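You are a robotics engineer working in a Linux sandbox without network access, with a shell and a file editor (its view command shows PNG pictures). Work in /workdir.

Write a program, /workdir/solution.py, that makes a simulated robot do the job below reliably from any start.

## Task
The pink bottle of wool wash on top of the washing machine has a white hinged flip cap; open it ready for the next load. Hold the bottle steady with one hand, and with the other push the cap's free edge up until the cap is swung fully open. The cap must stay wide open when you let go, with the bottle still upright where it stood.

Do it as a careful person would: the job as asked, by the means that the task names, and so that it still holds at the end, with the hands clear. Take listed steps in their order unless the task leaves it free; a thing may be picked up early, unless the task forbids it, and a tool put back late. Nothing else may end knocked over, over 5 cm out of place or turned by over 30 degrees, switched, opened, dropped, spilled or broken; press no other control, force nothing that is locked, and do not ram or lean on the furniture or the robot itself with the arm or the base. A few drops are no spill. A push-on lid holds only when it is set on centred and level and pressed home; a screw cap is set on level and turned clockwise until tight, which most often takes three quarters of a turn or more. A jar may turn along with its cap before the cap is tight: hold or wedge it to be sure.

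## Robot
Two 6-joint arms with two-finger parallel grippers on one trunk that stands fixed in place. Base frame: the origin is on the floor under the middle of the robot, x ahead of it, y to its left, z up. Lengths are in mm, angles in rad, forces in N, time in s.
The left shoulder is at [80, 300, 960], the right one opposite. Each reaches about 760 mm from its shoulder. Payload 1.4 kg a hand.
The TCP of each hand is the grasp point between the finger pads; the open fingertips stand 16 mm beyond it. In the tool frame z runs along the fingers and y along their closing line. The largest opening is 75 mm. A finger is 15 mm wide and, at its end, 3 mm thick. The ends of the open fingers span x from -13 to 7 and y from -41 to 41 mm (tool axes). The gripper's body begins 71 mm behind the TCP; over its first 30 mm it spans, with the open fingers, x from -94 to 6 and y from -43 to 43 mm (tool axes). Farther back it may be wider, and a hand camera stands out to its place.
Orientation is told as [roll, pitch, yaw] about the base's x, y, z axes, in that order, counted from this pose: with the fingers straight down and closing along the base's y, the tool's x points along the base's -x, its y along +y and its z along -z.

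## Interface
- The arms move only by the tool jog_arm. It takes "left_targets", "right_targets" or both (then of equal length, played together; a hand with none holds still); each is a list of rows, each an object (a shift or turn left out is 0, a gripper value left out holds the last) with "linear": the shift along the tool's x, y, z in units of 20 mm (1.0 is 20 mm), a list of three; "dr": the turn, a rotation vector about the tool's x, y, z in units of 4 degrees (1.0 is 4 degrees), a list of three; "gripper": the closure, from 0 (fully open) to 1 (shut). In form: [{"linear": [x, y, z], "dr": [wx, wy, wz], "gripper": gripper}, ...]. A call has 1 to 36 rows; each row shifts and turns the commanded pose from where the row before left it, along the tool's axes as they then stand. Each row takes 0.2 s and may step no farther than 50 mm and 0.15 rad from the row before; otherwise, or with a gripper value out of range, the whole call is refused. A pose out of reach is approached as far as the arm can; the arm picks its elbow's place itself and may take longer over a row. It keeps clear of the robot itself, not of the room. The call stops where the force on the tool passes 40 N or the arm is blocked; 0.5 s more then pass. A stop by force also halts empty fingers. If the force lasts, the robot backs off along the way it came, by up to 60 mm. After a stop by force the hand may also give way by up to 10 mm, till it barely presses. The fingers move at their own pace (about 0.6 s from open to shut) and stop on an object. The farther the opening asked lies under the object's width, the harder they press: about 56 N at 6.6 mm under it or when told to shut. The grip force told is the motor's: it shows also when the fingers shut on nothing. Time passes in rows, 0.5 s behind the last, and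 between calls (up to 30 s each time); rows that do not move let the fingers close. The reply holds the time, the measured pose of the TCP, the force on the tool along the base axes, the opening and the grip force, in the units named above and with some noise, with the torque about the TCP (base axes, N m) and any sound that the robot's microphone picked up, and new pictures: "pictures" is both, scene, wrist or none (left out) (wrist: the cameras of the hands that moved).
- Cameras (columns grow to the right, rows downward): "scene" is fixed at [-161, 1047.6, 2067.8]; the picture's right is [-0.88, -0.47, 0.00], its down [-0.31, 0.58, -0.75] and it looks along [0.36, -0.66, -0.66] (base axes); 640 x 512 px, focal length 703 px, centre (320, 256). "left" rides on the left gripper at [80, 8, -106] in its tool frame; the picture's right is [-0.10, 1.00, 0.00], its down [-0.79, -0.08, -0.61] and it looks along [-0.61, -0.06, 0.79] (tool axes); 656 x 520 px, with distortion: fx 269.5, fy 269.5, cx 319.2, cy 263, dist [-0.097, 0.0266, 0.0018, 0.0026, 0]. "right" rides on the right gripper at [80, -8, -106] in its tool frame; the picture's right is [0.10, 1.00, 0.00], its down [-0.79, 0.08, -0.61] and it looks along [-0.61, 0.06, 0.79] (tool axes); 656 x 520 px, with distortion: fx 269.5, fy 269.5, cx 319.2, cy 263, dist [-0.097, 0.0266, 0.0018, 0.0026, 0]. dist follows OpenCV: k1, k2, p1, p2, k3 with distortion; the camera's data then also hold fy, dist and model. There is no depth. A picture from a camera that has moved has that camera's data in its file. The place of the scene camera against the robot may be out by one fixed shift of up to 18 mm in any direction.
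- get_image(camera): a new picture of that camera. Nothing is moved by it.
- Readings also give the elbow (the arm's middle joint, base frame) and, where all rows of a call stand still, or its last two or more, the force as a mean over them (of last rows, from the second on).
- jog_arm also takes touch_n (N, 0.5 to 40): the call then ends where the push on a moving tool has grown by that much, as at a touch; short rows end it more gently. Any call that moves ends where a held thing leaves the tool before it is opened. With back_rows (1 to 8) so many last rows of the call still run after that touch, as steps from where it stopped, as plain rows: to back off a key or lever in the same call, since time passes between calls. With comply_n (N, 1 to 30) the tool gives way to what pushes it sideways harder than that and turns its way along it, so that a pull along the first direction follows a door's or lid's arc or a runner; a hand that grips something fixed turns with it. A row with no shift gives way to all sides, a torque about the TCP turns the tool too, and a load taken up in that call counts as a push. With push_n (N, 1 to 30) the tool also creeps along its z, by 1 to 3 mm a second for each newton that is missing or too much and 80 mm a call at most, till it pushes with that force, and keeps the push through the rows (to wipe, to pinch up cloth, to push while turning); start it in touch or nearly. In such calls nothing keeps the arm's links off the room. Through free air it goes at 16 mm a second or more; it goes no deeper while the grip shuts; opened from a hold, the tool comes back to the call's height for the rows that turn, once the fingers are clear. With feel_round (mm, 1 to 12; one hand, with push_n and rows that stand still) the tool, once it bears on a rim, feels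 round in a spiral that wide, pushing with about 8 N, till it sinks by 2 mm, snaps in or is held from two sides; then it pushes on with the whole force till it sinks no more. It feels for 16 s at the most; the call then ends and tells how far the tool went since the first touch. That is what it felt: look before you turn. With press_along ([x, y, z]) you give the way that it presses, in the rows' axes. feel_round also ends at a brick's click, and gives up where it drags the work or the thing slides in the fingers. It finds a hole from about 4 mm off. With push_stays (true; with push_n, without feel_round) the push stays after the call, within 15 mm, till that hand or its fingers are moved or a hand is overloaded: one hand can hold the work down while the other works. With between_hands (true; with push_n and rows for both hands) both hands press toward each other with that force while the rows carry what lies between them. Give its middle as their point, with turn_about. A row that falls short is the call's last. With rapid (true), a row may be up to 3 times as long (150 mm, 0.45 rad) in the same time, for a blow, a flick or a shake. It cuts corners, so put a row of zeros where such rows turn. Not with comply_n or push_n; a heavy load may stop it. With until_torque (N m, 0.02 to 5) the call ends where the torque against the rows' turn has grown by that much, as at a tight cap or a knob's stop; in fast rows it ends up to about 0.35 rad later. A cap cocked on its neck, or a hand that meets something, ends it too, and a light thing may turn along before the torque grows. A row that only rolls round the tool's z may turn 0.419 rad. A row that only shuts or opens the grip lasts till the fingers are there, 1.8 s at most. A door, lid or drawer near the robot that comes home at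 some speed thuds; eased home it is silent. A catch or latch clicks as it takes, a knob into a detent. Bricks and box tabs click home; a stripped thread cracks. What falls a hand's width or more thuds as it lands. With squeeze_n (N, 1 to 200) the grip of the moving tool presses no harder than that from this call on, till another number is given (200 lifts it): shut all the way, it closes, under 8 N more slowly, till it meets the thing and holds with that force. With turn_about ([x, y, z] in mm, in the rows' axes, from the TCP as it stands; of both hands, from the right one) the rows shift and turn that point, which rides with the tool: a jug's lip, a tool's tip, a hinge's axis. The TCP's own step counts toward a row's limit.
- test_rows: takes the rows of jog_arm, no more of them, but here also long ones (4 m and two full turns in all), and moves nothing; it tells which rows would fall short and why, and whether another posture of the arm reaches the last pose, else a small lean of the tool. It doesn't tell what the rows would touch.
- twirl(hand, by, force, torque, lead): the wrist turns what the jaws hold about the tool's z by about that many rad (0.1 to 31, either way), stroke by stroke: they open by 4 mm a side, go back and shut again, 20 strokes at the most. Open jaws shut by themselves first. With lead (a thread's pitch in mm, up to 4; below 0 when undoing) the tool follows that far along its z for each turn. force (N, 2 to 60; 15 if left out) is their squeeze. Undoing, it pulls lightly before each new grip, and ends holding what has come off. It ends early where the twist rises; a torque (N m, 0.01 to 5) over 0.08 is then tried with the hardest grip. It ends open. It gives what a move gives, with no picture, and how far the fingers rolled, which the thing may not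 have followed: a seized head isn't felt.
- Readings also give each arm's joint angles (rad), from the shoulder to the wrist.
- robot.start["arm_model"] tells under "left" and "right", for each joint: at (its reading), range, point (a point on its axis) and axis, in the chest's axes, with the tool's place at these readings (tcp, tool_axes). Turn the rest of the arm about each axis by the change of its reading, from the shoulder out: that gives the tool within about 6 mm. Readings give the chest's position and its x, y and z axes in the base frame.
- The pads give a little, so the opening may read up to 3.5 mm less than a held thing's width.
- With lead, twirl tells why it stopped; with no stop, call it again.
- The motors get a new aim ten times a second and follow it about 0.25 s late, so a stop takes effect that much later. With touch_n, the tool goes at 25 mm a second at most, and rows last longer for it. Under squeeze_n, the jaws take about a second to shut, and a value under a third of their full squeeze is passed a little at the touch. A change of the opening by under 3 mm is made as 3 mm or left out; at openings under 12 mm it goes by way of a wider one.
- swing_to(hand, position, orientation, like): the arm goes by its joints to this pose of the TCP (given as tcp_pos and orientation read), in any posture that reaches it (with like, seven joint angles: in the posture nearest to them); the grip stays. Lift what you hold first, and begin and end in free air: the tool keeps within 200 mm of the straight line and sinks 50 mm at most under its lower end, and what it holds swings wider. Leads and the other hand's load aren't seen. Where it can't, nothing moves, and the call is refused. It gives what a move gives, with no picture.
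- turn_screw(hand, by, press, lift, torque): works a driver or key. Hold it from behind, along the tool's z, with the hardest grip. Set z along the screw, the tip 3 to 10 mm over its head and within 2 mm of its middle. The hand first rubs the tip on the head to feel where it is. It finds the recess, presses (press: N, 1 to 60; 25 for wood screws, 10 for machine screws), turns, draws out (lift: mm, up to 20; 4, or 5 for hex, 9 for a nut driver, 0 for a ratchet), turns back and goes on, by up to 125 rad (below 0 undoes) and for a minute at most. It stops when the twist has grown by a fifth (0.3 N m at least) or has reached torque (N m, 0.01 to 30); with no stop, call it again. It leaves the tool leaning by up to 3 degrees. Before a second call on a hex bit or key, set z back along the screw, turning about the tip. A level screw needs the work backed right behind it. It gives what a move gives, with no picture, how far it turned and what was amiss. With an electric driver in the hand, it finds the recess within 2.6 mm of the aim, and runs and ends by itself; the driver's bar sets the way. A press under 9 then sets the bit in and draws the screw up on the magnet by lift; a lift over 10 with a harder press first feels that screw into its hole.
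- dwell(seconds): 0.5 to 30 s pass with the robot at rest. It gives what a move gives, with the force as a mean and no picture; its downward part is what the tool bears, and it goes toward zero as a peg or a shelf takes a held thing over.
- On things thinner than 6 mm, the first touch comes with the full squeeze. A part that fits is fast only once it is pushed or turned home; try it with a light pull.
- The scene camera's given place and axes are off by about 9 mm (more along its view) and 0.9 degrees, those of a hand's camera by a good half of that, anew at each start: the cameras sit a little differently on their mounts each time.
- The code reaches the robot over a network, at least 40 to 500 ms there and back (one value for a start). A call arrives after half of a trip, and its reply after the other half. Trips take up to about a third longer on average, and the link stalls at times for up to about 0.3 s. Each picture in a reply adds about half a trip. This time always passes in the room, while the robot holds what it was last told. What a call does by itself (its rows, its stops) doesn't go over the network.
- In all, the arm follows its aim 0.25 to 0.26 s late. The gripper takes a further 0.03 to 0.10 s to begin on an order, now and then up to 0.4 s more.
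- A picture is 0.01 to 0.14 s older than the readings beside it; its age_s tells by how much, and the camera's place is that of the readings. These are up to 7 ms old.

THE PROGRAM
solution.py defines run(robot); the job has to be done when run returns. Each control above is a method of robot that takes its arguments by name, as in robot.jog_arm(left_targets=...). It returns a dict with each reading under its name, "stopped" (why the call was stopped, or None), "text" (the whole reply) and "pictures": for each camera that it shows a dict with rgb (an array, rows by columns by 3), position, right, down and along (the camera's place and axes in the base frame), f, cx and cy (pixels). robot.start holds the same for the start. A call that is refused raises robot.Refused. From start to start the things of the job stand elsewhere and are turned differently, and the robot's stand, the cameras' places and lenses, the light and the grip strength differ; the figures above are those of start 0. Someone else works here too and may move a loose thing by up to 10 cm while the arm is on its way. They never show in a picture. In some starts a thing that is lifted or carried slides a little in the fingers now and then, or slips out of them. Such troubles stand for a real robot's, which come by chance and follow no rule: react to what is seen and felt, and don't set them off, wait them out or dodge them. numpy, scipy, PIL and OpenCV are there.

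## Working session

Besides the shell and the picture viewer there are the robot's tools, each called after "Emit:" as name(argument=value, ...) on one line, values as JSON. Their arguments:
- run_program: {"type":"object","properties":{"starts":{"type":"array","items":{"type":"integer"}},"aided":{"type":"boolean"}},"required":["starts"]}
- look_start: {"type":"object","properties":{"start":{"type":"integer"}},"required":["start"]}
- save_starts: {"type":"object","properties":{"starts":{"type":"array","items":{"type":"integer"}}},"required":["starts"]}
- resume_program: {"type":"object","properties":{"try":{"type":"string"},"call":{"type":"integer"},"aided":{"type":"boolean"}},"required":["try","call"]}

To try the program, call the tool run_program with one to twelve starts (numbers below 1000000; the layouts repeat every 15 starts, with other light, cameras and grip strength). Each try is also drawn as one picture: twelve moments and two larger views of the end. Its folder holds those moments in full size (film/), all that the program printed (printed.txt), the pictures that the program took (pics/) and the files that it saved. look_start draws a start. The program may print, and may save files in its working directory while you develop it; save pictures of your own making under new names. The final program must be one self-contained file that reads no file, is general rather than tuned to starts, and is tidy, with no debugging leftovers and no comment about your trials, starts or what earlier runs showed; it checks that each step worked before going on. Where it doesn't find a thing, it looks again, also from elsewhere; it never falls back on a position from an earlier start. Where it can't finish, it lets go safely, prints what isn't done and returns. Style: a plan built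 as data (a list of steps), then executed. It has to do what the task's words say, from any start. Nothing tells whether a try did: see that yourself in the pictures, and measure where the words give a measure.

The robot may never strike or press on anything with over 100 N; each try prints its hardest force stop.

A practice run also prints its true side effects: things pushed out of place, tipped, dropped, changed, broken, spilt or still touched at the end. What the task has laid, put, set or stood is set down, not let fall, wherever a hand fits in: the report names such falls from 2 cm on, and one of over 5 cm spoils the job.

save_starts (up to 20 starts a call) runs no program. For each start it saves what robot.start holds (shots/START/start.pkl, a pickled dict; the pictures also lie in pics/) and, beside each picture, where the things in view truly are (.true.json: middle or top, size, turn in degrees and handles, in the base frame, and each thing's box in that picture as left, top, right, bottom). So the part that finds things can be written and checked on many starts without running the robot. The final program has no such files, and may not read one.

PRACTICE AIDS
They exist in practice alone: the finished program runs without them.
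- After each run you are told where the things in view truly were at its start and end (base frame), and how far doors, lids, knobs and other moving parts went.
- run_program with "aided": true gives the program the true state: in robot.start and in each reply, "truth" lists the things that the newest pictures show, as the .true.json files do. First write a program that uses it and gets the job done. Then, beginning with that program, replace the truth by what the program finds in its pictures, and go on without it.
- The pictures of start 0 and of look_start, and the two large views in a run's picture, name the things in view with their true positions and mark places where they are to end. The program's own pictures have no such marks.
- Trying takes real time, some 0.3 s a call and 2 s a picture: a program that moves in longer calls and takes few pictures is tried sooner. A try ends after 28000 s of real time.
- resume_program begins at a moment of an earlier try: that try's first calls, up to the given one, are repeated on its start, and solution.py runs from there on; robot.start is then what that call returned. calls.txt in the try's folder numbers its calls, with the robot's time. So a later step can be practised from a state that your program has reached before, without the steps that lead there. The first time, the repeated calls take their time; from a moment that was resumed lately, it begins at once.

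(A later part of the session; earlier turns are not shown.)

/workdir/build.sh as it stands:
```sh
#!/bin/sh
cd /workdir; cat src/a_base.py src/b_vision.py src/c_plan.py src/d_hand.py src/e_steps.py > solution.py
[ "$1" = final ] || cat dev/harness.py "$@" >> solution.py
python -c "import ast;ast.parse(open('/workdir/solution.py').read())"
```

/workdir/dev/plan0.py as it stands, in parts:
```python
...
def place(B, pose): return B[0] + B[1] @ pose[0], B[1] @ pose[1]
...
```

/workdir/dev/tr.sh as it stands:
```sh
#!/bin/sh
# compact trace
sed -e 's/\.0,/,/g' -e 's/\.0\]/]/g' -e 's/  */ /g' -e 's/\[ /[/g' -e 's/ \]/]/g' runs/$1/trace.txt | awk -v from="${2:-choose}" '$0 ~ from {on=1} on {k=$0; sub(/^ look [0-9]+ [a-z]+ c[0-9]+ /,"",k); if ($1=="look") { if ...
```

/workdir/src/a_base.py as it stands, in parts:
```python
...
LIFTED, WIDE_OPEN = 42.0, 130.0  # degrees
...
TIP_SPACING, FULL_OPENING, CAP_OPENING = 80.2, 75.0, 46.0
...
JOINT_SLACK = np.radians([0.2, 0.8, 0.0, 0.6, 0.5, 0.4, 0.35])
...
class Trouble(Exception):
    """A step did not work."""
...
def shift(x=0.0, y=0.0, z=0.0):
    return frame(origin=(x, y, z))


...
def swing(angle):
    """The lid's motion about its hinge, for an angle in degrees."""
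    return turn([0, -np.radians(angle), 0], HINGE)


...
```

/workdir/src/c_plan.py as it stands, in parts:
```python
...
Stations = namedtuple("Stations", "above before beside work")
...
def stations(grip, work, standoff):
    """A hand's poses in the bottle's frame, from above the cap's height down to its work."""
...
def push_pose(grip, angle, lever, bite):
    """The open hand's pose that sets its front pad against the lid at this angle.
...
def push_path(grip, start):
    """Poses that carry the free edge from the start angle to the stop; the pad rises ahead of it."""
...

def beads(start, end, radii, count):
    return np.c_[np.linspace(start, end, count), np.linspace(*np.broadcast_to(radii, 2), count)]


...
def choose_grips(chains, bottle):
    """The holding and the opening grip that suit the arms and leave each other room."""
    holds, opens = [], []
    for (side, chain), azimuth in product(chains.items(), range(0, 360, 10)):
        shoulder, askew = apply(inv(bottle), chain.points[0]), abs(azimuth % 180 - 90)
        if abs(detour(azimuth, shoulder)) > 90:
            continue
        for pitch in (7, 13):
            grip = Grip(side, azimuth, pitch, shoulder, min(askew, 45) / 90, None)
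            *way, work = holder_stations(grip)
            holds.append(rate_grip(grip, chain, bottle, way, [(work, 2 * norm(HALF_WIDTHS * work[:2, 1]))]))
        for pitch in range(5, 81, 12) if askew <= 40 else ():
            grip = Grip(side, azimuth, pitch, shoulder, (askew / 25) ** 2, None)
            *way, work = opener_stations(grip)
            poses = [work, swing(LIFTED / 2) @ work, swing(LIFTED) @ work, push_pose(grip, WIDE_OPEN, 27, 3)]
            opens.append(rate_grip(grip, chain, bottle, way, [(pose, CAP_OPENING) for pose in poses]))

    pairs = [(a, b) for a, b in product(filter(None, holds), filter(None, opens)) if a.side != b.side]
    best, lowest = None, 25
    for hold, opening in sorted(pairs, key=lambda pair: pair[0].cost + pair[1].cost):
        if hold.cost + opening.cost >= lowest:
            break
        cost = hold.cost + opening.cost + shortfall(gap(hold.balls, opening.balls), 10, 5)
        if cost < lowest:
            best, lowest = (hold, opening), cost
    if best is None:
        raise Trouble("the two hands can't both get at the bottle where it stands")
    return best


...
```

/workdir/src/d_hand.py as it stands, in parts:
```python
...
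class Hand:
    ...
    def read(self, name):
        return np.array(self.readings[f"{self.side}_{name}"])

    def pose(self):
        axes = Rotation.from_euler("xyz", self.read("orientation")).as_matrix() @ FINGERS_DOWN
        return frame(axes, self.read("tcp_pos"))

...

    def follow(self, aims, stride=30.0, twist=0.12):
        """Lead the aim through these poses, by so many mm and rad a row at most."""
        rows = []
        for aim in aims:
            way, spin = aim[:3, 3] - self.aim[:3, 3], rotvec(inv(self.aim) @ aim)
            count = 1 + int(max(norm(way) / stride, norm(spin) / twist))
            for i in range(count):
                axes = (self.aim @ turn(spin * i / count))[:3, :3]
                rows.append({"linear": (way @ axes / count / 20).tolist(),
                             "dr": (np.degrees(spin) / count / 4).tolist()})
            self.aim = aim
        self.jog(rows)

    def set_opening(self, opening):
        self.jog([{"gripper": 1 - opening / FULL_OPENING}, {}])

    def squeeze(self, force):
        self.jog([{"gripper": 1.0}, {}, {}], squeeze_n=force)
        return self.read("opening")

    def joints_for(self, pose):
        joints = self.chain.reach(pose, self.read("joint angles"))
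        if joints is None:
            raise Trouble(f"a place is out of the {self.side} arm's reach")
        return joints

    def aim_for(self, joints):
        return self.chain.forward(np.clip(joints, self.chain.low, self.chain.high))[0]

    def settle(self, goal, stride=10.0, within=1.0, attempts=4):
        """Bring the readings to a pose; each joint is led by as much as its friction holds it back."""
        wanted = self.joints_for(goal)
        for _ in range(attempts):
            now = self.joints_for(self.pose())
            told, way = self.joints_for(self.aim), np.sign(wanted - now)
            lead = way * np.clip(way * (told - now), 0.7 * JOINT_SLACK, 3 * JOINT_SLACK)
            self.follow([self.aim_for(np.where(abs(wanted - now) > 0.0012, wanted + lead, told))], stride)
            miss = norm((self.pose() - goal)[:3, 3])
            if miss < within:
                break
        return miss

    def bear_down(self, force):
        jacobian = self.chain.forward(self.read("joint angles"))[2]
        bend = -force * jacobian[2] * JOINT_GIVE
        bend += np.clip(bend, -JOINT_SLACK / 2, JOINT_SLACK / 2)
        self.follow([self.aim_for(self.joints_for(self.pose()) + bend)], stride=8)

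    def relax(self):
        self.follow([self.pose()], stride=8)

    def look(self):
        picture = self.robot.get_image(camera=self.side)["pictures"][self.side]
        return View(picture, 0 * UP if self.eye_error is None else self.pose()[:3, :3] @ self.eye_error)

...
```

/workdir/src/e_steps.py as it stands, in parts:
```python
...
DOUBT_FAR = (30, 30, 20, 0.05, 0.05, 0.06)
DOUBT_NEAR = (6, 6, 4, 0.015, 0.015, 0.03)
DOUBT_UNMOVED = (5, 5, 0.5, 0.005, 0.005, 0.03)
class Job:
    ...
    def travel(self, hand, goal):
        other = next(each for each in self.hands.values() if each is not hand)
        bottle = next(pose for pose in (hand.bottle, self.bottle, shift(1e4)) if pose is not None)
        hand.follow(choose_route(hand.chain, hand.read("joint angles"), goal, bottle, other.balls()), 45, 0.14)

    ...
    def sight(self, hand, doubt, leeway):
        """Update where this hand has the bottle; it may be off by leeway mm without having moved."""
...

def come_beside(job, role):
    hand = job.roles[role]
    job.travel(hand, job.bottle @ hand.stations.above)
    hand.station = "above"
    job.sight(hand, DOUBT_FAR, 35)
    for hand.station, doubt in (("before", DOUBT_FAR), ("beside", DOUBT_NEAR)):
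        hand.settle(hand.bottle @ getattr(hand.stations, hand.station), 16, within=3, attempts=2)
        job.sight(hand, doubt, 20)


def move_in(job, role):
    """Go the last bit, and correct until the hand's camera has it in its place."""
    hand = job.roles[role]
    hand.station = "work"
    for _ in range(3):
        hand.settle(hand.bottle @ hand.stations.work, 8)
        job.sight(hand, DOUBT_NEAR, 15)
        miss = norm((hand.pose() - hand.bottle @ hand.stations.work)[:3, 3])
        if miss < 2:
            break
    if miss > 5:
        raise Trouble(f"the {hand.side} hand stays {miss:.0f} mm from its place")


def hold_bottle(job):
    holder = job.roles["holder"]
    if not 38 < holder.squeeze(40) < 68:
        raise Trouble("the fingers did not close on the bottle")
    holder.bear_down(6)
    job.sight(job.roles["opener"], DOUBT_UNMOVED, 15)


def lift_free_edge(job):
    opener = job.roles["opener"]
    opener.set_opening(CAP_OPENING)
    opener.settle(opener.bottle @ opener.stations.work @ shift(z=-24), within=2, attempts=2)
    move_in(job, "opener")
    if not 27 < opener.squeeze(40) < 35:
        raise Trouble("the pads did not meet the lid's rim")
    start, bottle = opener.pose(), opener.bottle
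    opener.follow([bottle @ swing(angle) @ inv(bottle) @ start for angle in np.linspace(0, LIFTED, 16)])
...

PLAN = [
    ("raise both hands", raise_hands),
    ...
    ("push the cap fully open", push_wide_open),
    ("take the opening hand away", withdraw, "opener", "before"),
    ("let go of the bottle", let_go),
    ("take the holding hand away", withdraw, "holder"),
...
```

Emit:
run_program(starts=[0], aided=true)

```text
start 0: the program ran to its end; ended at 1032 s after 826 calls; force stops 0; side effects: none; picture: runs/025_start0/film.png
truly, at the start (base frame, mm): wool wash bottle middle [605.0, -130.0, 927.0], turned -116.0 degrees; wool wash flip cap middle [605.0, -130.0, 1007.0], turned to -0.0 degrees (shut 0.0, open 130.0); detergent tablet middle [430.0, -270.0, 858.0], turned 80.0 degrees; detergent tablet middle [510.0, -260.0, 858.0], turned 105.0 degrees; tumble dryer start button middle [324.0, 345.0, 760.0], slid to -0.0 (shut 0.0, open 2.0); washing machine start button middle [344.0, -295.0, 760.0], slid to -0.0 (shut 0.0, open 2.0); washing machine power button middle [344.0, -190.0, 760.0], slid to -0.0 (shut 0.0, open 2.0); tumble dryer power button middle [324.0, 450.0, 760.0], slid to -0.0 (shut 0.0, open 2.0); laundry token middle [620.0, -270.0, 852.0], turned 120.0 degrees; washing machine soap drawer middle [427.0, 146.0, 770.0], slid to 0.0 (shut 0.0, open 200.0); washing machine program dial middle [336.0, -35.0, 776.0], turned to 0.0 degrees (shut 0.0, open 315.0); tumble dryer program dial middle [316.0, 605.0, 776.0], turned to 0.0 degrees (shut 0.0, open 315.0); token tin lid middle [748.0, -250.0, 888.0], turned to -0.0 degrees (shut 0.0, open 100.0); token tin middle [750.0, -250.0, 867.0], turned -95.0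 degrees; laundry basket middle [580.0, 600.0, 985.0], turned -90.0 degrees
truly, at the end (base frame, mm): wool wash bottle middle [605.0, -130.0, 927.0], turned -116.0 degrees; wool wash flip cap middle [605.0, -130.0, 1007.0], turned to -0.0 degrees (shut 0.0, open 130.0); detergent tablet middle [430.0, -270.0, 858.0], turned 80.0 degrees; washing machine start button middle [344.0, -295.0, 760.0], slid to -0.0 (shut 0.0, open 2.0); washing machine power button middle [344.0, -190.0, 760.0], slid to -0.0 (shut 0.0, open 2.0); detergent tablet middle [510.0, -260.0, 858.0], turned 105.0 degrees; tumble dryer start button middle [324.0, 345.0, 760.0], slid to -0.0 (shut 0.0, open 2.0); washing machine soap drawer middle [427.0, 146.0, 770.0], slid to 0.0 (shut 0.0, open 200.0); washing machine program dial middle [336.0, -35.0, 776.0], turned to 0.0 degrees (shut 0.0, open 315.0); tumble dryer power button middle [324.0, 450.0, 760.0], slid to -0.0 (shut 0.0, open 2.0); laundry token middle [620.0, -270.0, 852.0], turned 120.0 degrees; tumble dryer program dial middle [316.0, 605.0, 776.0], turned to 0.0 degrees (shut 0.0, open 315.0)
truly, parts that move: wool wash flip cap turns from 0 (shut) to 130 (open) degrees: -0 at the start, -0 to -0 on the way, -0 at the end; tumble dryer start button slides from 0 (shut) to 2 (open) mm: -0 at the start, -0 to -0 on the way, -0 at the end; washing machine start button slides from 0 (shut) to 2 (open) mm: -0 at the start, -0 to -0 on the way, -0 at the end; washing machine power button slides from 0 (shut) to 2 (open) mm: -0 at the start, -0 to -0 on the way, -0 at the end; tumble dryer power button slides from 0 (shut) to 2 (open) mm: -0 at the start, -0 to -0 on the way, -0 at the end; washing machine soap drawer slides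 from 0 (shut) to 200 (open) mm: 0 at the start, 0 to 0 on the way, 0 at the end; washing machine program dial turns from 0 (shut) to 315 (open) degrees: 0 at the start, 0 to 0 on the way, 0 at the end; tumble dryer program dial turns from 0 (shut) to 315 (open) degrees: 0 at the start, 0 to 0 on the way, 0 at the end
left (1, 0.6, 0.5, 3) [4.6 2.  2.4 0.8 0.8] [8.  3.2 3.2 1.  1.1]
left (1, 0.6, 0.25, 3) [5.1 2.8 3.  0.9 1. ] [8.  4.2 4.2 1.7 1.8]
left (2, 0.6, 0.25, 3) [3.5 2.6 3.2 0.7 0.7] [6.  5.  5.  1.  0.9]
left (0.5, 0.6, 0.5, 3) [4.8 2.3 2.5 0.7 0.7] [8.  4.9 4.9 0.9 0.9]
left (1, 0.4, 0.7, 3) [4.8 3.6 3.7 0.7 0.7] [8.  5.2 5.2 1.3 1.3]
left (1, 0.6, 0.5, 1) [4.1 3.6 3.7 0.8 0.7] [7.  6.2 6.2 1.  1.2]
right (1, 0.6, 0.5, 3) [4.3 2.  2.2 0.9 0.8] [8.  3.6 3.9 1.5 1.4]
right (1, 0.6, 0.25, 3) [5.9 2.4 2.8 1.1 1.1] [8.  4.8 4.8 2.3 2.3]
right (2, 0.6, 0.25, 3) [4.8 2.  2.3 0.8 0.9] [8.  3.6 3.6 1.6 1.6]
right (0.5, 0.6, 0.5, 3) [5.2 2.6 3.  0.6 0.6] [7.  4.2 4.2 0.9 1. ]
right (1, 0.4, 0.7, 3) [4.3 2.2 2.4 0.7 0.6] [8.  3.4 3.4 0.9 0.9]
right (1, 0.6, 0.5, 1) [4.9 2.4 2.8 0.8 0.9] [8.  4.4 4.5 1.5 1.5]
```

```bash
cd /workdir && python - <<'EOF'
import re
p='src/d_hand.py'; s=open(p).read()
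a=s.index('    def settle('); b=s.index('    def bear_down(')
s=s[:a]+'''    def settle(self, goal, stride=10.0, within=1.0, attempts=10):
        """Bring the readings to a pose, leading each joint against its friction."""
        wanted, carry = self.joints_for(goal), 0
        left = wanted - self.joints_for(self.pose())
        for _ in range(attempts):
            lead = np.clip(1.5 * left, -0.6 * JOINT_SLACK, 0.6 * JOINT_SLACK)
            self.follow([self.aim_for(wanted + lead + carry)], stride, least=3)
            if norm((self.pose() - goal)[:3, 3]) < within:
                break
            left = wanted - self.joints_for(self.pose())
            carry = np.clip(carry + left / 2, -1.5 * JOINT_SLACK, 1.5 * JOINT_SLACK)

'''+s[b:]
s=s.replace("def follow(self, aims, stride=30.0, twist=0.12):","def follow(self, aims, stride=30.0, twist=0.12, least=1):")
s=s.replace("count = 1 + int(max(norm(way) / stride, norm(spin) / twist))","count = max(least, 1 + int(max(norm(way) / stride, norm(spin) / twist)))")
open(p,'w').write(s)

p='src/c_plan.py'; s=open(p).read()
s=s.replace('''def beads(''','''def leave_path(pose):
    """From a pose at the lid: off its face, then out along the hinge's axis."""
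    return [shift(7, 0, 6) @ pose, shift(7, -35 * np.sign(pose[1, 2]), 6) @ pose]


def beads(''',1)
s=s.replace('''            poses = [work, swing(LIFTED / 2) @ work, swing(LIFTED) @ work, push_pose(grip, WIDE_OPEN, 27, 3)]
''','''            last = push_pose(grip, WIDE_OPEN, 27, 3)
            poses = [work, swing(LIFTED / 2) @ work, swing(LIFTED) @ work, last, *leave_path(last)]
''')
open(p,'w').write(s)
EOF
./build.sh; cat dev/t_plan2.py; time python dev/t_plan2.py
```

```text
exec(open('dev/t_find.py').read().split('def f(k)')[0]); exec(open('src/c_plan.py').read())
st=pickle.load(open('shots/0/start.pkl','rb'))
chains={s:Chain(st['arm_model'][s],st['chest position']) for s in SIDES}
HOME={s:shift(280,g*250,1040)@pointing(0,85) for s,g in SIDES.items()}
def f(a):
    xy,tab=a; B=standing(*xy,np.radians(tab)); t=time.time()
    try: h,o=choose_grips(chains,B)
    except Trouble as e: return f'{xy} {tab} {e}'
    s=f'{xy} {tab} {time.time()-t:.0f}s H {h.side} {h.azimuth} {h.pitch} c{h.cost:.1f} O {o.azimuth} {o.pitch} c{o.cost:.1f} gap {gap(h.balls,o.balls):.0f} dry {dryer_gap(np.vstack([h.balls,o.balls]),B)+12:.0f}'
    try:
        ch,co=chains[h.side],chains[o.side]
        r1=choose_route(ch,ch.reach(HOME[h.side]),B@holder_stations(h).above,B,arm_balls(co,co.reach(HOME[o.side]),75))
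        r2=choose_route(co,co.reach(HOME[o.side]),B@opener_stations(o).above,B,arm_balls(ch,ch.reach(B@holder_stations(h).beside),75))
        s+=f' route {len(r1)} {len(r2)}'
    except Trouble as e: s+=str(e)
    return s
from multiprocessing import Pool
if len(sys.argv)>1:
    g=np.random.default_rng(int(sys.argv[2])); LAY=[((int(g.uniform(420,630)),int(g.uniform(-140,140))),int(g.uniform(-180,180))) for _ in range(int(sys.argv[1]))]
for s in Pool().map(f,LAY): print(s)
(605, -130) 154 5s H left 300 7 c1.1 O 100 5 c0.3 gap 2 dry 43 route 10 11
(450, -133) 67 8s H left 0 7 c1.9 O 120 65 c1.4 gap 4 dry 72 route 14 12
(454, -35) 118 5s H left 340 7 c1.3 O 100 65 c0.2 gap 4 dry 52 route 13 13
(595, 47) -67 5s H right 340 7 c1.3 O 230 41 c2.6 gap -0 dry 24 route 10 13
(536, -68) 72 5s H left 10 7 c3.1 O 130 53 c2.6 gap 3 dry 26 route 14 13
(500, -103) 54 6s H left 20 7 c1.4 O 130 53 c2.6 gap 0 dry 47 route 14 13
(479, 18) 102 7s H left 10 7 c3.4 O 130 53 c2.6 gap 3 dry 30 route 13 13
(491, -84) 90 5s H left 350 7 c1.3 O 110 65 c0.6 gap 4 dry 44 route 12 13
(433, 116) -10 5s H right 290 7 c1.0 O 110 53 c1.0 gap 7 dry 16 route 11 15
(585, -73) 154 4s H left 310 7 c1.2 O 100 5 c0.2 gap 2 dry 33 route 14 11
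(614, 119) -113 6s H right 20 7 c1.3 O 270 41 c1.9 gap -0 dry 4 route 10 13
(464, 81) -80 8s H right 0 7 c1.3 O 240 65 c1.4 gap 4 dry 30 route 11 14
(516, 133) -162 4s H right 90 7 c0.9 O 290 29 c1.6 gap 1 dry 11 route 11 13
(591, -23) 118 5s H left 0 7 c1.5 O 130 29 c2.6 gap 1 dry 27 route 13 11
(470, 22) 112 4s H left 10 7 c1.3 O 130 53 c2.6 gap 3 dry 48 route 13 13
real	0m45.954s
user	1m22.702s
sys	0m3.997s
```

```bash
cd /workdir && python - <<'EOF'
p='src/e_steps.py'; s=open(p).read()
a=s.index('def come_beside('); b=s.index('PLAN = [')
s=s[:a]+'''def come_beside(job, role):
    hand = job.roles[role]
    job.travel(hand, job.bottle @ hand.stations.above)
    hand.station = "above"
    job.sight(hand, DOUBT_FAR, 35)
    for hand.station, doubt in (("before", DOUBT_FAR), ("beside", DOUBT_NEAR)):
        hand.settle(hand.bottle @ getattr(hand.stations, hand.station), 16, within=3)
        job.sight(hand, doubt, 20)


def move_in(job, role):
    """Go the last bit, and correct until the hand's camera has it in its place."""
    hand = job.roles[role]
    hand.station = "work"
    for _ in range(3):
        hand.settle(hand.bottle @ hand.stations.work, 8)
        job.sight(hand, DOUBT_NEAR, 15)
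        miss = norm((hand.pose() - hand.bottle @ hand.stations.work)[:3, 3])
        if miss < 1.8:
            break
    if miss > 5:
        raise Trouble(f"the {hand.side} hand stays {miss:.0f} mm from its place")


def hold_bottle(job):
    holder = job.roles["holder"]
    if not 38 < holder.squeeze(45) < 68:
        raise Trouble("the fingers did not close on the bottle")
    holder.bear_down(15)
    job.sight(job.roles["opener"], DOUBT_UNMOVED, 15)


def lift_free_edge(job):
    opener = job.roles["opener"]
    opener.set_opening(CAP_OPENING)
    opener.settle(opener.bottle @ opener.stations.work @ shift(z=-24), within=2)
    move_in(job, "opener")
    if not 27 < opener.squeeze(26) < 35:
        raise Trouble("the pads did not meet the lid's rim")
    start, bottle = opener.pose(), opener.bottle
    job.roles["holder"].look()
    for angle in (0, 4, 8, 12, 16, 20, 28, LIFTED):
        opener.follow([bottle @ swing(angle) @ inv(bottle) @ start], twist=0.05)
        if angle in (0, 8, 16, 28): opener.look()
    opener.set_opening(CAP_OPENING)
    job.lid_angle = LIFTED
    opener.look()
    job.roles["holder"].look()


def push_wide_open(job):
    opener = job.roles["opener"]
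    first, *path = push_path(opener.grip, job.lid_angle)
    opener.settle(opener.bottle @ first, 5, within=2.5)
    job.sight(opener, DOUBT_NEAR, 20)
    for i, pose in enumerate(path):
        opener.settle(opener.bottle @ pose, 5, within=2, attempts=3)
        if i in (2, 4, len(path) - 1): opener.look()
    for pose in leave_path(pose):
        opener.settle(opener.bottle @ pose, 8, within=3)
    opener.look()
    opener.station = "before"
    opener.settle(opener.bottle @ opener.stations.before, 12, within=4)
    job.sight(opener, DOUBT_NEAR, 20)
    job.roles["holder"].look()


def let_go(job):
    holder = job.roles["holder"]
    holder.relax()
    holder.set_opening(FULL_OPENING)


def withdraw(job, role):
    hand = job.roles[role]
    while hand.station != "above":
        hand.station = Stations._fields[Stations._fields.index(hand.station) - 1]
        hand.settle(hand.bottle @ getattr(hand.stations, hand.station), 14, within=4)
        hand.look()
    job.travel(hand, hand.home)
    hand.station = None


'''+s[b:]
s=s.replace('''    ("take the opening hand away", withdraw, "opener", "before"),\n''','')
open(p,'w').write(s)
EOF
./build.sh
```

```text
(no output)
```

Emit:
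run_program(starts=[0,3,5,7,12], aided=true)

```text
start 0: the program ran to its end; ended at 157 s after 124 calls; force stops 0; side effects: none; picture: runs/026_start0/film.png
truly, at the start (base frame, mm): wool wash bottle middle [605.0, -130.0, 927.0], turned -116.0 degrees; wool wash flip cap middle [605.0, -130.0, 1007.0], turned to -0.0 degrees (shut 0.0, open 130.0); detergent tablet middle [430.0, -270.0, 858.0], turned 80.0 degrees; detergent tablet middle [510.0, -260.0, 858.0], turned 105.0 degrees; tumble dryer start button middle [324.0, 345.0, 760.0], slid to -0.0 (shut 0.0, open 2.0); washing machine start button middle [344.0, -295.0, 760.0], slid to -0.0 (shut 0.0, open 2.0); washing machine power button middle [344.0, -190.0, 760.0], slid to -0.0 (shut 0.0, open 2.0); tumble dryer power button middle [324.0, 450.0, 760.0], slid to -0.0 (shut 0.0, open 2.0); laundry token middle [620.0, -270.0, 852.0], turned 120.0 degrees; washing machine soap drawer middle [427.0, 146.0, 770.0], slid to 0.0 (shut 0.0, open 200.0); washing machine program dial middle [336.0, -35.0, 776.0], turned to 0.0 degrees (shut 0.0, open 315.0); tumble dryer program dial middle [316.0, 605.0, 776.0], turned to 0.0 degrees (shut 0.0, open 315.0); token tin lid middle [748.0, -250.0, 888.0], turned to -0.0 degrees (shut 0.0, open 100.0); token tin middle [750.0, -250.0, 867.0], turned -95.0 degrees; laundry basket middle [580.0, 600.0, 985.0], turned -90.0 degrees
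truly, at the end (base frame, mm): wool wash bottle middle [607.0, -131.0, 927.0], turned -113.0 degrees; wool wash flip cap middle [633.0, -142.0, 1015.0], turned to 130.0 degrees (shut 0.0, open 130.0); detergent tablet middle [430.0, -270.0, 858.0], turned 80.0 degrees; washing machine start button middle [344.0, -295.0, 760.0], slid to -0.0 (shut 0.0, open 2.0); detergent tablet middle [510.0, -260.0, 858.0], turned 105.0 degrees; washing machine power button middle [344.0, -190.0, 760.0], slid to -0.0 (shut 0.0, open 2.0); washing machine soap drawer middle [427.0, 146.0, 770.0], slid to 0.0 (shut 0.0, open 200.0); washing machine program dial middle [336.0, -35.0, 776.0], turned to 0.0 degrees (shut 0.0, open 315.0); tumble dryer power button middle [324.0, 450.0, 760.0], slid to -0.0 (shut 0.0, open 2.0); laundry token middle [620.0, -270.0, 852.0], turned 120.0 degrees
truly, parts that move: wool wash flip cap turns from 0 (shut) to 130 (open) degrees: -0 at the start, -0 to 130 on the way, 130 at the end; tumble dryer start button slides from 0 (shut) to 2 (open) mm: -0 at the start, -0 to -0 on the way, -0 at the end; washing machine start button slides from 0 (shut) to 2 (open) mm: -0 at the start, -0 to -0 on the way, -0 at the end; washing machine power button slides from 0 (shut) to 2 (open) mm: -0 at the start, -0 to -0 on the way, -0 at the end; tumble dryer power button slides from 0 (shut) to 2 (open) mm: -0 at the start, -0 to -0 on the way, -0 at the end; washing machine soap drawer slides from 0 (shut) to 200 (open) mm: 0 at the start, 0 to 0 on the way, 0 at the end; washing machine program dial turns from 0 (shut) to 315 (open) degrees: 0 at the start, 0 to 0 on the way, 0 at the end; tumble dryer program dial turns from 0 (shut) to 315 (open) degrees: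 0 at the start, 0 to 0 on the way, 0 at the end

start 3: the program crashed; ended at 105 s after 67 calls; force stops 0; side effects: wool wash is still touched; picture: runs/026_start3/film.png
truly, at the start (base frame, mm): wool wash bottle middle [595.0, 47.0, 927.0], turned 23.0 degrees; wool wash flip cap middle [595.0, 47.0, 1007.0], turned to -0.0 degrees (shut 0.0, open 130.0); detergent tablet middle [480.0, -320.0, 858.0], turned 80.0 degrees; washing machine start button middle [394.0, -345.0, 760.0], slid to -0.0 (shut 0.0, open 2.0); washing machine power button middle [394.0, -240.0, 760.0], slid to -0.0 (shut 0.0, open 2.0); tumble dryer start button middle [374.0, 295.0, 760.0], slid to -0.0 (shut 0.0, open 2.0); detergent tablet middle [560.0, -310.0, 858.0], turned 105.0 degrees; tumble dryer power button middle [374.0, 400.0, 760.0], slid to -0.0 (shut 0.0, open 2.0); washing machine program dial middle [386.0, -85.0, 776.0], turned to 0.0 degrees (shut 0.0, open 315.0); laundry token middle [670.0, -320.0, 852.0], turned 120.0 degrees; tumble dryer program dial middle [366.0, 555.0, 776.0], turned to 0.0 degrees (shut 0.0, open 315.0); washing machine soap drawer middle [477.0, 96.0, 770.0], slid to 0.0 (shut 0.0, open 200.0); token tin lid middle [798.0, -300.0, 888.0], turned to -0.0 degrees (shut 0.0, open 100.0); token tin middle [800.0, -300.0, 867.0], turned -95.0 degrees; laundry basket middle [630.0, 550.0, 985.0], turned -90.0 degrees
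truly, at the end (base frame, mm): wool wash bottle middle [596.0, 45.0, 927.0], turned 23.0 degrees; wool wash flip cap middle [596.0, 44.0, 1008.0], turned to -0.0 degrees (shut 0.0, open 130.0); washing machine soap drawer middle [477.0, 96.0, 770.0], slid to 0.0 (shut 0.0, open 200.0); wool dryer ball middle [870.0, 45.0, 882.0], turned 90.0 degrees; wool dryer ball middle [870.0, 130.0, 882.0], turned 90.0 degrees; washing machine program dial middle [386.0, -85.0, 776.0], turned to 0.0 degrees (shut 0.0, open 315.0); detergent tablet middle [560.0, -310.0, 858.0], turned 105.0 degrees; laundry token middle [670.0, -320.0, 852.0], turned 120.0 degrees; detergent tablet middle [480.0, -320.0, 858.0], turned 80.0 degrees; token tin lid middle [798.0, -300.0, 888.0], turned to -0.0 degrees (shut 0.0, open 100.0); token tin middle [800.0, -300.0, 867.0], turned -95.0 degrees
truly, parts that move: wool wash flip cap turns from 0 (shut) to 130 (open) degrees: -0 at the start, -0 to 0.2 on the way, -0 at the end; washing machine start button slides from 0 (shut) to 2 (open) mm: -0 at the start, -0 to -0 on the way, -0 at the end; washing machine power button slides from 0 (shut) to 2 (open) mm: -0 at the start, -0 to -0 on the way, -0 at the end; tumble dryer start button slides from 0 (shut) to 2 (open) mm: -0 at the start, -0 to -0 on the way, -0 at the end; tumble dryer power button slides from 0 (shut) to 2 (open) mm: -0 at the start, -0 to -0 on the way, -0 at the end; washing machine program dial turns from 0 (shut) to 315 (open) degrees: 0 at the start, 0 to 0 on the way, 0 at the end; tumble dryer program dial turns from 0 (shut) to 315 (open) degrees: 0 at the start, 0 to 0 on the way, 0 at the end; washing machine soap drawer slides from 0 (shut) to 200 (open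) mm: 0 at the start, 0 to 0 on the way, 0 at the end
STOPPED stopped in row 3 (left hand): the held thing left the tool; the commanded pose is now the measured one
Traceback (most recent call last):
  File "solution.py", line 869, in run
    try: _run(rec)
         ~~~~^^^^^
  File "solution.py", line 846, in run
    step(job, *arguments)
    ~~~~^^^^^^^^^^^^^^^^^
  File "solution.py", line 898, in g
    try: return f(job, *a)
                ~^^^^^^^^^
  File "solution.py", line 785, in lift_free_edge
    opener.follow([bottle @ swing(angle) @ inv(bottle) @ start], twist=0.05)
    ~~~~~~~~~~~~~^^^^^^^^^^^^^^^^^^^^^^^^^^^^^^^^^^^^^^^^^^^^^^^^^^^^^^^^^^^
  File "solution.py", line 603, in follow
    self.jog(rows)
    ~~~~~~~~^^^^^^
  File "solution.py", line 590, in jog
    raise Trouble(f"the {self.side} arm was stopped: {hitch}")
<run_path>.Trouble: the left arm was stopped: stopped in row 3 (left hand): the held thing left the tool; the commanded pose is now the measured one

start 5: the program ran to its end; ended at 152 s after 106 calls; force stops 0; side effects: none; picture: runs/026_start5/film.png
truly, at the start (base frame, mm): wool wash bottle middle [500.0, -103.0, 927.0], turned 144.0 degrees; wool wash flip cap middle [500.0, -103.0, 1007.0], turned to -0.0 degrees (shut 0.0, open 130.0); washing machine start button middle [444.0, -295.0, 760.0], slid to -0.0 (shut 0.0, open 2.0); tumble dryer start button middle [424.0, 345.0, 760.0], slid to -0.0 (shut 0.0, open 2.0); detergent tablet middle [530.0, -270.0, 858.0], turned 80.0 degrees; washing machine power button middle [444.0, -190.0, 760.0], slid to -0.0 (shut 0.0, open 2.0); tumble dryer power button middle [424.0, 450.0, 760.0], slid to -0.0 (shut 0.0, open 2.0); detergent tablet middle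 [610.0, -260.0, 858.0], turned 105.0 degrees; washing machine soap drawer middle [527.0, 146.0, 770.0], slid to 0.0 (shut 0.0, open 200.0); washing machine program dial middle [436.0, -35.0, 776.0], turned to 0.0 degrees (shut 0.0, open 315.0); tumble dryer program dial middle [416.0, 605.0, 776.0], turned to 0.0 degrees (shut 0.0, open 315.0); laundry token middle [720.0, -270.0, 852.0], turned 120.0 degrees; laundry basket middle [680.0, 600.0, 985.0], turned -90.0 degrees
truly, at the end (base frame, mm): wool wash bottle middle [499.0, -101.0, 927.0], turned 143.0 degrees; wool wash flip cap middle [499.0, -102.0, 1007.0], turned to -0.0 degrees (shut 0.0, open 130.0); detergent tablet middle [530.0, -270.0, 858.0], turned 80.0 degrees; tumble dryer start button middle [424.0, 345.0, 760.0], slid to -0.0 (shut 0.0, open 2.0); washing machine start button middle [444.0, -295.0, 760.0], slid to -0.0 (shut 0.0, open 2.0); washing machine power button middle [444.0, -190.0, 760.0], slid to -0.0 (shut 0.0, open 2.0); washing machine program dial middle [436.0, -35.0, 776.0], turned to 0.0 degrees (shut 0.0, open 315.0); detergent tablet middle [610.0, -260.0, 858.0], turned 105.0 degrees; washing machine soap drawer middle [527.0, 146.0, 770.0], slid to 0.0 (shut 0.0, open 200.0)
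truly, parts that move: wool wash flip cap turns from 0 (shut) to 130 (open) degrees: -0 at the start, -0 to 0.3 on the way, -0 at the end; washing machine start button slides from 0 (shut) to 2 (open) mm: -0 at the start, -0 to -0 on the way, -0 at the end; tumble dryer start button slides from 0 (shut) to 2 (open) mm: -0 at the start, -0 to -0 on the way, -0 at the end; washing machine power button slides from 0 (shut) to 2 (open) mm: -0 at the start, -0 to -0 on the way, -0 at the end; tumble dryer power button slides from 0 (shut) to 2 (open) mm: -0 at the start, -0 to -0 on the way, -0 at the end; washing machine soap drawer slides from 0 (shut) to 200 (open) mm: 0 at the start, 0 to 0 on the way, 0 at the end; washing machine program dial turns from 0 (shut) to 315 (open) degrees: 0 at the start, 0 to 0 on the way, 0 at the end; tumble dryer program dial turns from 0 (shut) to 315 (open) degrees: 0 at the start, 0 to 0 on the way, 0 at the end

start 7: the program ran to its end; ended at 134 s after 117 calls; force stops 0; side effects: none; picture: runs/026_start7/film.png
truly, at the start (base frame, mm): wool wash bottle middle [491.0, -84.0, 927.0], turned -180.0 degrees; wool wash flip cap middle [491.0, -84.0, 1007.0], turned to -0.0 degrees (shut 0.0, open 130.0); detergent tablet middle [430.0, -270.0, 858.0], turned 80.0 degrees; detergent tablet middle [510.0, -260.0, 858.0], turned 105.0 degrees; tumble dryer start button middle [324.0, 345.0, 760.0], slid to -0.0 (shut 0.0, open 2.0); washing machine start button middle [344.0, -295.0, 760.0], slid to -0.0 (shut 0.0, open 2.0); washing machine power button middle [344.0, -190.0, 760.0], slid to -0.0 (shut 0.0, open 2.0); tumble dryer power button middle [324.0, 450.0, 760.0], slid to -0.0 (shut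 0.0, open 2.0); washing machine soap drawer middle [427.0, 146.0, 770.0], slid to 0.0 (shut 0.0, open 200.0); laundry token middle [620.0, -270.0, 852.0], turned 120.0 degrees; washing machine program dial middle [336.0, -35.0, 776.0], turned to 0.0 degrees (shut 0.0, open 315.0); tumble dryer program dial middle [316.0, 605.0, 776.0], turned to 0.0 degrees (shut 0.0, open 315.0); token tin lid middle [748.0, -250.0, 888.0], turned to -0.0 degrees (shut 0.0, open 100.0); token tin middle [750.0, -250.0, 867.0], turned -95.0 degrees; laundry basket middle [580.0, 600.0, 985.0], turned -90.0 degrees
truly, at the end (base frame, mm): wool wash bottle middle [491.0, -84.0, 927.0], turned -179.0 degrees; wool wash flip cap middle [491.0, -112.0, 1015.0], turned to 130.0 degrees (shut 0.0, open 130.0); detergent tablet middle [430.0, -270.0, 858.0], turned 80.0 degrees; washing machine start button middle [344.0, -295.0, 760.0], slid to -0.0 (shut 0.0, open 2.0); washing machine power button middle [344.0, -190.0, 760.0], slid to -0.0 (shut 0.0, open 2.0); detergent tablet middle [510.0, -260.0, 858.0], turned 105.0 degrees; tumble dryer start button middle [324.0, 345.0, 760.0], slid to -0.0 (shut 0.0, open 2.0); washing machine soap drawer middle [427.0, 146.0, 770.0], slid to 0.0 (shut 0.0, open 200.0); washing machine program dial middle [336.0, -35.0, 776.0], turned to 0.0 degrees (shut 0.0, open 315.0); tumble dryer power button middle [324.0, 450.0, 760.0], slid to -0.0 (shut 0.0, open 2.0); laundry token middle [620.0, -270.0, 852.0], turned 120.0 degrees; tumble dryer program dial middle [316.0, 605.0, 776.0], turned to 0.0 degrees (shut 0.0, open 315.0)
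truly, parts that move: wool wash flip cap turns from 0 (shut) to 130 (open) degrees: -0 at the start, -0 to 130 on the way, 130 at the end; tumble dryer start button slides from 0 (shut) to 2 (open) mm: -0 at the start, -0 to -0 on the way, -0 at the end; washing machine start button slides from 0 (shut) to 2 (open) mm: -0 at the start, -0 to -0 on the way, -0 at the end; washing machine power button slides from 0 (shut) to 2 (open) mm: -0 at the start, -0 to -0 on the way, -0 at the end; tumble dryer power button slides from 0 (shut) to 2 (open) mm: -0 at the start, -0 to -0 on the way, -0 at the end; washing machine soap drawer slides from 0 (shut) to 200 (open) mm: 0 at the start, 0 to 0 on the way, 0 at the end; washing machine program dial turns from 0 (shut) to 315 (open) degrees: 0 at the start, 0 to 0 on the way, 0 at the end; tumble dryer program dial turns from 0 (shut) to 315 (open) degrees: 0 at the start, 0 to 0 on the way, 0 at the end

start 12: the program ran to its end; ended at 161 s after 111 calls; force stops 0; side effects: none; picture: runs/026_start12/film.png
truly, at the start (base frame, mm): wool wash bottle middle [516.0, 133.0, 927.0], turned -72.0 degrees; wool wash flip cap middle [516.0, 133.0, 1007.0], turned to -0.0 degrees (shut 0.0, open 130.0); detergent tablet middle [480.0, -220.0, 858.0], turned 80.0 degrees; washing machine start button middle [394.0, -245.0, 760.0], slid to -0.0 (shut 0.0, open 2.0); tumble dryer start button middle [374.0, 395.0, 760.0], slid to -0.0 (shut 0.0, open 2.0); washing machine soap drawer middle [477.0, 196.0, 770.0], slid to 0.0 (shut 0.0, open 200.0); detergent tablet middle [560.0, -210.0, 858.0], turned 105.0 degrees; washing machine power button middle [394.0, -140.0, 760.0], slid to -0.0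 (shut 0.0, open 2.0); tumble dryer power button middle [374.0, 500.0, 760.0], slid to -0.0 (shut 0.0, open 2.0); laundry token middle [670.0, -220.0, 852.0], turned 120.0 degrees; washing machine program dial middle [386.0, 15.0, 776.0], turned to 0.0 degrees (shut 0.0, open 315.0); tumble dryer program dial middle [366.0, 655.0, 776.0], turned to 0.0 degrees (shut 0.0, open 315.0); token tin lid middle [798.0, -200.0, 888.0], turned to -0.0 degrees (shut 0.0, open 100.0); token tin middle [800.0, -200.0, 867.0], turned -95.0 degrees; laundry basket middle [630.0, 650.0, 985.0], turned -90.0 degrees
truly, at the end (base frame, mm): wool wash bottle middle [515.0, 134.0, 927.0], turned -71.0 degrees; wool wash flip cap middle [542.0, 143.0, 1015.0], turned to 130.0 degrees (shut 0.0, open 130.0); detergent tablet middle [480.0, -220.0, 858.0], turned 80.0 degrees; washing machine start button middle [394.0, -245.0, 760.0], slid to -0.0 (shut 0.0, open 2.0); washing machine power button middle [394.0, -140.0, 760.0], slid to -0.0 (shut 0.0, open 2.0); tumble dryer start button middle [374.0, 395.0, 760.0], slid to -0.0 (shut 0.0, open 2.0); detergent tablet middle [560.0, -210.0, 858.0], turned 105.0 degrees; washing machine soap drawer middle [477.0, 196.0, 770.0], slid to 0.0 (shut 0.0, open 200.0); washing machine program dial middle [386.0, 15.0, 776.0], turned to 0.0 degrees (shut 0.0, open 315.0); laundry token middle [670.0, -220.0, 852.0], turned 120.0 degrees
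truly, parts that move: wool wash flip cap turns from 0 (shut) to 130 (open) degrees: -0 at the start, -0 to 130 on the way, 130 at the end; washing machine start button slides from 0 (shut) to 2 (open) mm: -0 at the start, -0 to -0 on the way, -0 at the end; tumble dryer start button slides from 0 (shut) to 2 (open) mm: -0 at the start, -0 to -0 on the way, -0 at the end; washing machine soap drawer slides from 0 (shut) to 200 (open) mm: 0 at the start, 0 to 0 on the way, 0 at the end; washing machine power button slides from 0 (shut) to 2 (open) mm: -0 at the start, -0 to -0 on the way, -0 at the end; tumble dryer power button slides from 0 (shut) to 2 (open) mm: -0 at the start, -0 to -0 on the way, -0 at the end; washing machine program dial turns from 0 (shut) to 315 (open) degrees: 0 at the start, 0 to 0 on the way, 0 at the end; tumble dryer program dial turns from 0 (shut) to 315 (open) degrees: 0 at the start, 0 to 0 on the way, 0 at the end
```

```bash
cd /workdir && for s in 3 5; do dev/tr.sh 026_start$s "hold the bottle" | awk '/push the cap fully/{exit} {print}'; done; for s in 0 7 12; do dev/tr.sh 026_start$s "free edge" | awk '/let go/{exit} !/settle/{print}' | cut -c1-130; done
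```

```text
hold the bottle steady call 43
 squeeze right 57.2 40.8
 look 14 left c46 ([595, 47, 927], 23, 0) -0.0
 sight 14 left beside d [0.4 0.3 -0.3] [-0.1 0.1 0.6] like 0.96 off work [-11.9 -14.5 22.5] tilt [1.6 -0.4]
 holder moved [1. -0.9 -7.4] [-0.6 0.2 -0.3] 57.2
push the cap's free edge up call 46
 settle left t86 [-0.9 0.1 -0.3] [0. 0. -0.]
 settle left t87 [0.6 -0.4 0.2] [-0. -0. 0.]
 sight 15 left work d [-0.1 4.6 -0.7] [-0.1 0.1 3.] like 0.96 off work [0.1 -4.9 0.9] tilt [1.7 -0.4]
 settle left t89 [0.4 -0.5 -0.2] [0.1 -0. -0.6]
 sight 16 left work d [1.9 -0.8 -0.2] [0.1 -0. 0.8] like 0.96 off work [-1.5 0.5 0.] tilt [1.6 -0.4]
 squeeze left 31.3 22.4
 look 19 left c62 ([595, 47, 927], 23, 0) 0.1
 TROUBLE the left arm was stopped: stopped in row 3 (left hand): the held thing left the tool; the commanded pose is now the measured one
 holder moved [1.6 -0.6 6.6] [0.9 0.4 0.4] 57.2
hold the bottle steady call 31
 squeeze left 57.3 45.1
 look 14 right c34 ([501, -103, 927], 144, 1) -0.0
 sight 14 right beside d [0.9 -1.3 0.4] [0.6 0.4 -0.4] like 0.95 off work [-19.1 20.4 29.3] tilt [4.3 -0.3]
 holder moved [-2.4 1.2 -7.3] [1.5 0.6 0.] 57.3
push the cap's free edge up call 34
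 settle right t62 [-0.3 0.9 0.1] [-0.2 -0. 0.3]
 settle right t68 [0.1 -0.2 -0.9] [-0.1 0.2 0.1]
 sight 15 right work d [0.3 0. 1.4] [-0.6 -1.3 0.1] like 0.96 off work [0.6 -0.6 -2.1] tilt [3.1 -0.9]
 settle right t78 [0.1 -0. 0.6] [0.1 -0. -0.1]
 sight 16 right work d [0. -0.2 -0.2] [0.2 0.3 0.3] like 0.96 off work [-0.1 0.3 0.8] tilt [3.4 -0.8]
 squeeze right 31.4 23.9
 look 17 left c52 ([501, -103, 927], 144, 1) 0.0
 look 19 right c57 ([500, -104, 927], 143, 1) 0.2
 look 20 right c60 ([499, -107, 928], 143, 3) 0.3
 look 21 right c63 ([498, -109, 928], 143, 4) 0.1
 look 22 right c66 ([499, -107, 928], 143, 3) -0.0
 holder moved [-4.6 -1.4 0.5] [-0.5 0. -0.6] 57.3
push the cap's free edge up call 52
 look 15 right c61 ([607, -131, 927], -116, 0) -0.0
 sight 15 right work d [2.7 -2.3 0.1] [0. 0. 0.8] like 0.97 off work [-2.7 2.1 -0.6] tilt [-1.6 0.3]
 sight 16 right work d [0.2 -0.2 -0.1] [-0.1 -0.1 -0.1] like 0.97 off work [0.1 0.2 -0.6] tilt [-1.5 0.2]
 squeeze right 31.3 22.5
 look 17 left c66 ([607, -131, 927], -116, 0) 0.0
 look 18 right c68 ([607, -131, 927], -116, 0) -0.0
 look 19 right c71 ([607, -131, 927], -115, 0) 0.3
 look 20 right c74 ([607, -131, 927], -116, 0) 11.0
 look 21 right c77 ([607, -131, 927], -116, 0) 26.6
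 look 22 right c80 ([607, -131, 927], -115, 0) 41.6
 holder moved [-0.1 -0. -0.] [0. 0.1 -0.1] 47.4
push the cap fully open call 81
 look 24 right c86 ([607, -131, 927], -115, 0) 34.5
 sight 24 right work d [-0.9 0.6 -0.9] [-1.3 -0.4 0.2] like 0.96 off work [-9.2 -2.6 12.9] tilt [-1.8 -1.1]
 look 25 right c94 ([607, -131, 927], -115, 0) 69.5
 look 26 right c98 ([607, -131, 927], -115, 0) 99.4
 look 27 right c103 ([607, -131, 927], -115, 0) 130.0
 sight 29 right before d [-2.2 -3.1 3.1] [0.2 0.5 0.1] like 0.96 off work [11.3 65.2 15.1] tilt [-2.1 -0.7]
 holder moved [-0.1 0. -0.1] [-0. 0. 0.1] 47.4
push the cap's free edge up call 40
 look 16 right c49 ([492, -84, 927], -179, 0) -0.0
 sight 16 right work d [0.5 1.6 2.1] [-0.3 -0.2 0.5] like 0.94 off work [0.3 -2. -1.5] tilt [1.4 -1.8]
 sight 17 right work d [0.4 0.6 -0.1] [-0.1 0. 0.1] like 0.93 off work [0.3 -1. 0.6] tilt [1.4 -1.8]
 squeeze right 31.3 21.8
 look 20 right c62 ([491, -85, 927], -179, 1) 0.9
 look 21 right c65 ([492, -85, 927], -179, 0) 11.3
 look 22 right c68 ([492, -84, 927], -179, 0) 31.3
 look 23 right c71 ([492, -84, 927], -179, 0) 47.6
 holder moved [-0.1 0. -0.1] [-0. 0.1 -0.] 58.0
push the cap fully open call 72
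 sight 25 right work d [1.5 -1.6 -2.3] [0.6 0.2 -4.4] like 0.92 off work [-10.3 -2.8 15.2] tilt [2. -1.6]
 look 26 right c83 ([492, -84, 927], -179, 0) 62.9
 look 27 right c90 ([492, -84, 927], -179, 0) 94.8
 look 28 right c97 ([492, -84, 927], -179, 0) 130.0
 sight 30 right before d [0.2 -1.8 -0.3] [0.4 -0.5 2.9] like 0.94 off work [-12.8 42.6 37.6] tilt [2.3 -2.1]
 holder moved [-0.1 0.1 0.] [-0. 0. -0.1] 58.0
push the cap's free edge up call 33
 look 14 left c46 ([516, 133, 927], -72, 0) -0.0
 sight 14 left work d [4. -0.3 -1.7] [-0.5 -0.4 -0.1] like 0.98 off work [-3.6 0.6 1.9] tilt [-7.4 0.9]
 sight 15 left work d [0.2 0.5 0.3] [-0.1 -0.1 0.2] like 0.98 off work [0.2 -0.2 -1.2] tilt [-7.4 0.8]
 squeeze left 31.3 23.0
 look 18 left c60 ([516, 134, 927], -72, 0) 0.2
 look 19 left c63 ([516, 134, 927], -72, 0) 10.4
 look 20 left c66 ([515, 134, 927], -72, 0) 32.3
 look 21 left c69 ([515, 134, 927], -72, 0) 45.7
 holder moved [0.3 -0.4 -0.1] [-0.1 0.1 0.1] 43.5
push the cap fully open call 70
 sight 23 left work d [-1.2 0.3 -1.3] [0.3 0.2 -0.3] like 0.98 off work [-6.9 -5. 11.1] tilt [-7.7 1.]
 look 24 left c81 ([515, 134, 927], -72, 0) 64.9
 look 25 left c86 ([515, 134, 927], -72, 0) 91.9
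 look 26 left c90 ([515, 134, 927], -72, 0) 130.0
 sight 28 left before d [-1.5 3. 6.5] [-0.9 -0.6 0.3] like 0.97 off work [37.1 -49.5 20.9] tilt [-6.8 0.3]
 holder moved [0. 0.1 0.] [0.1 -0. -0.] 43.5
```

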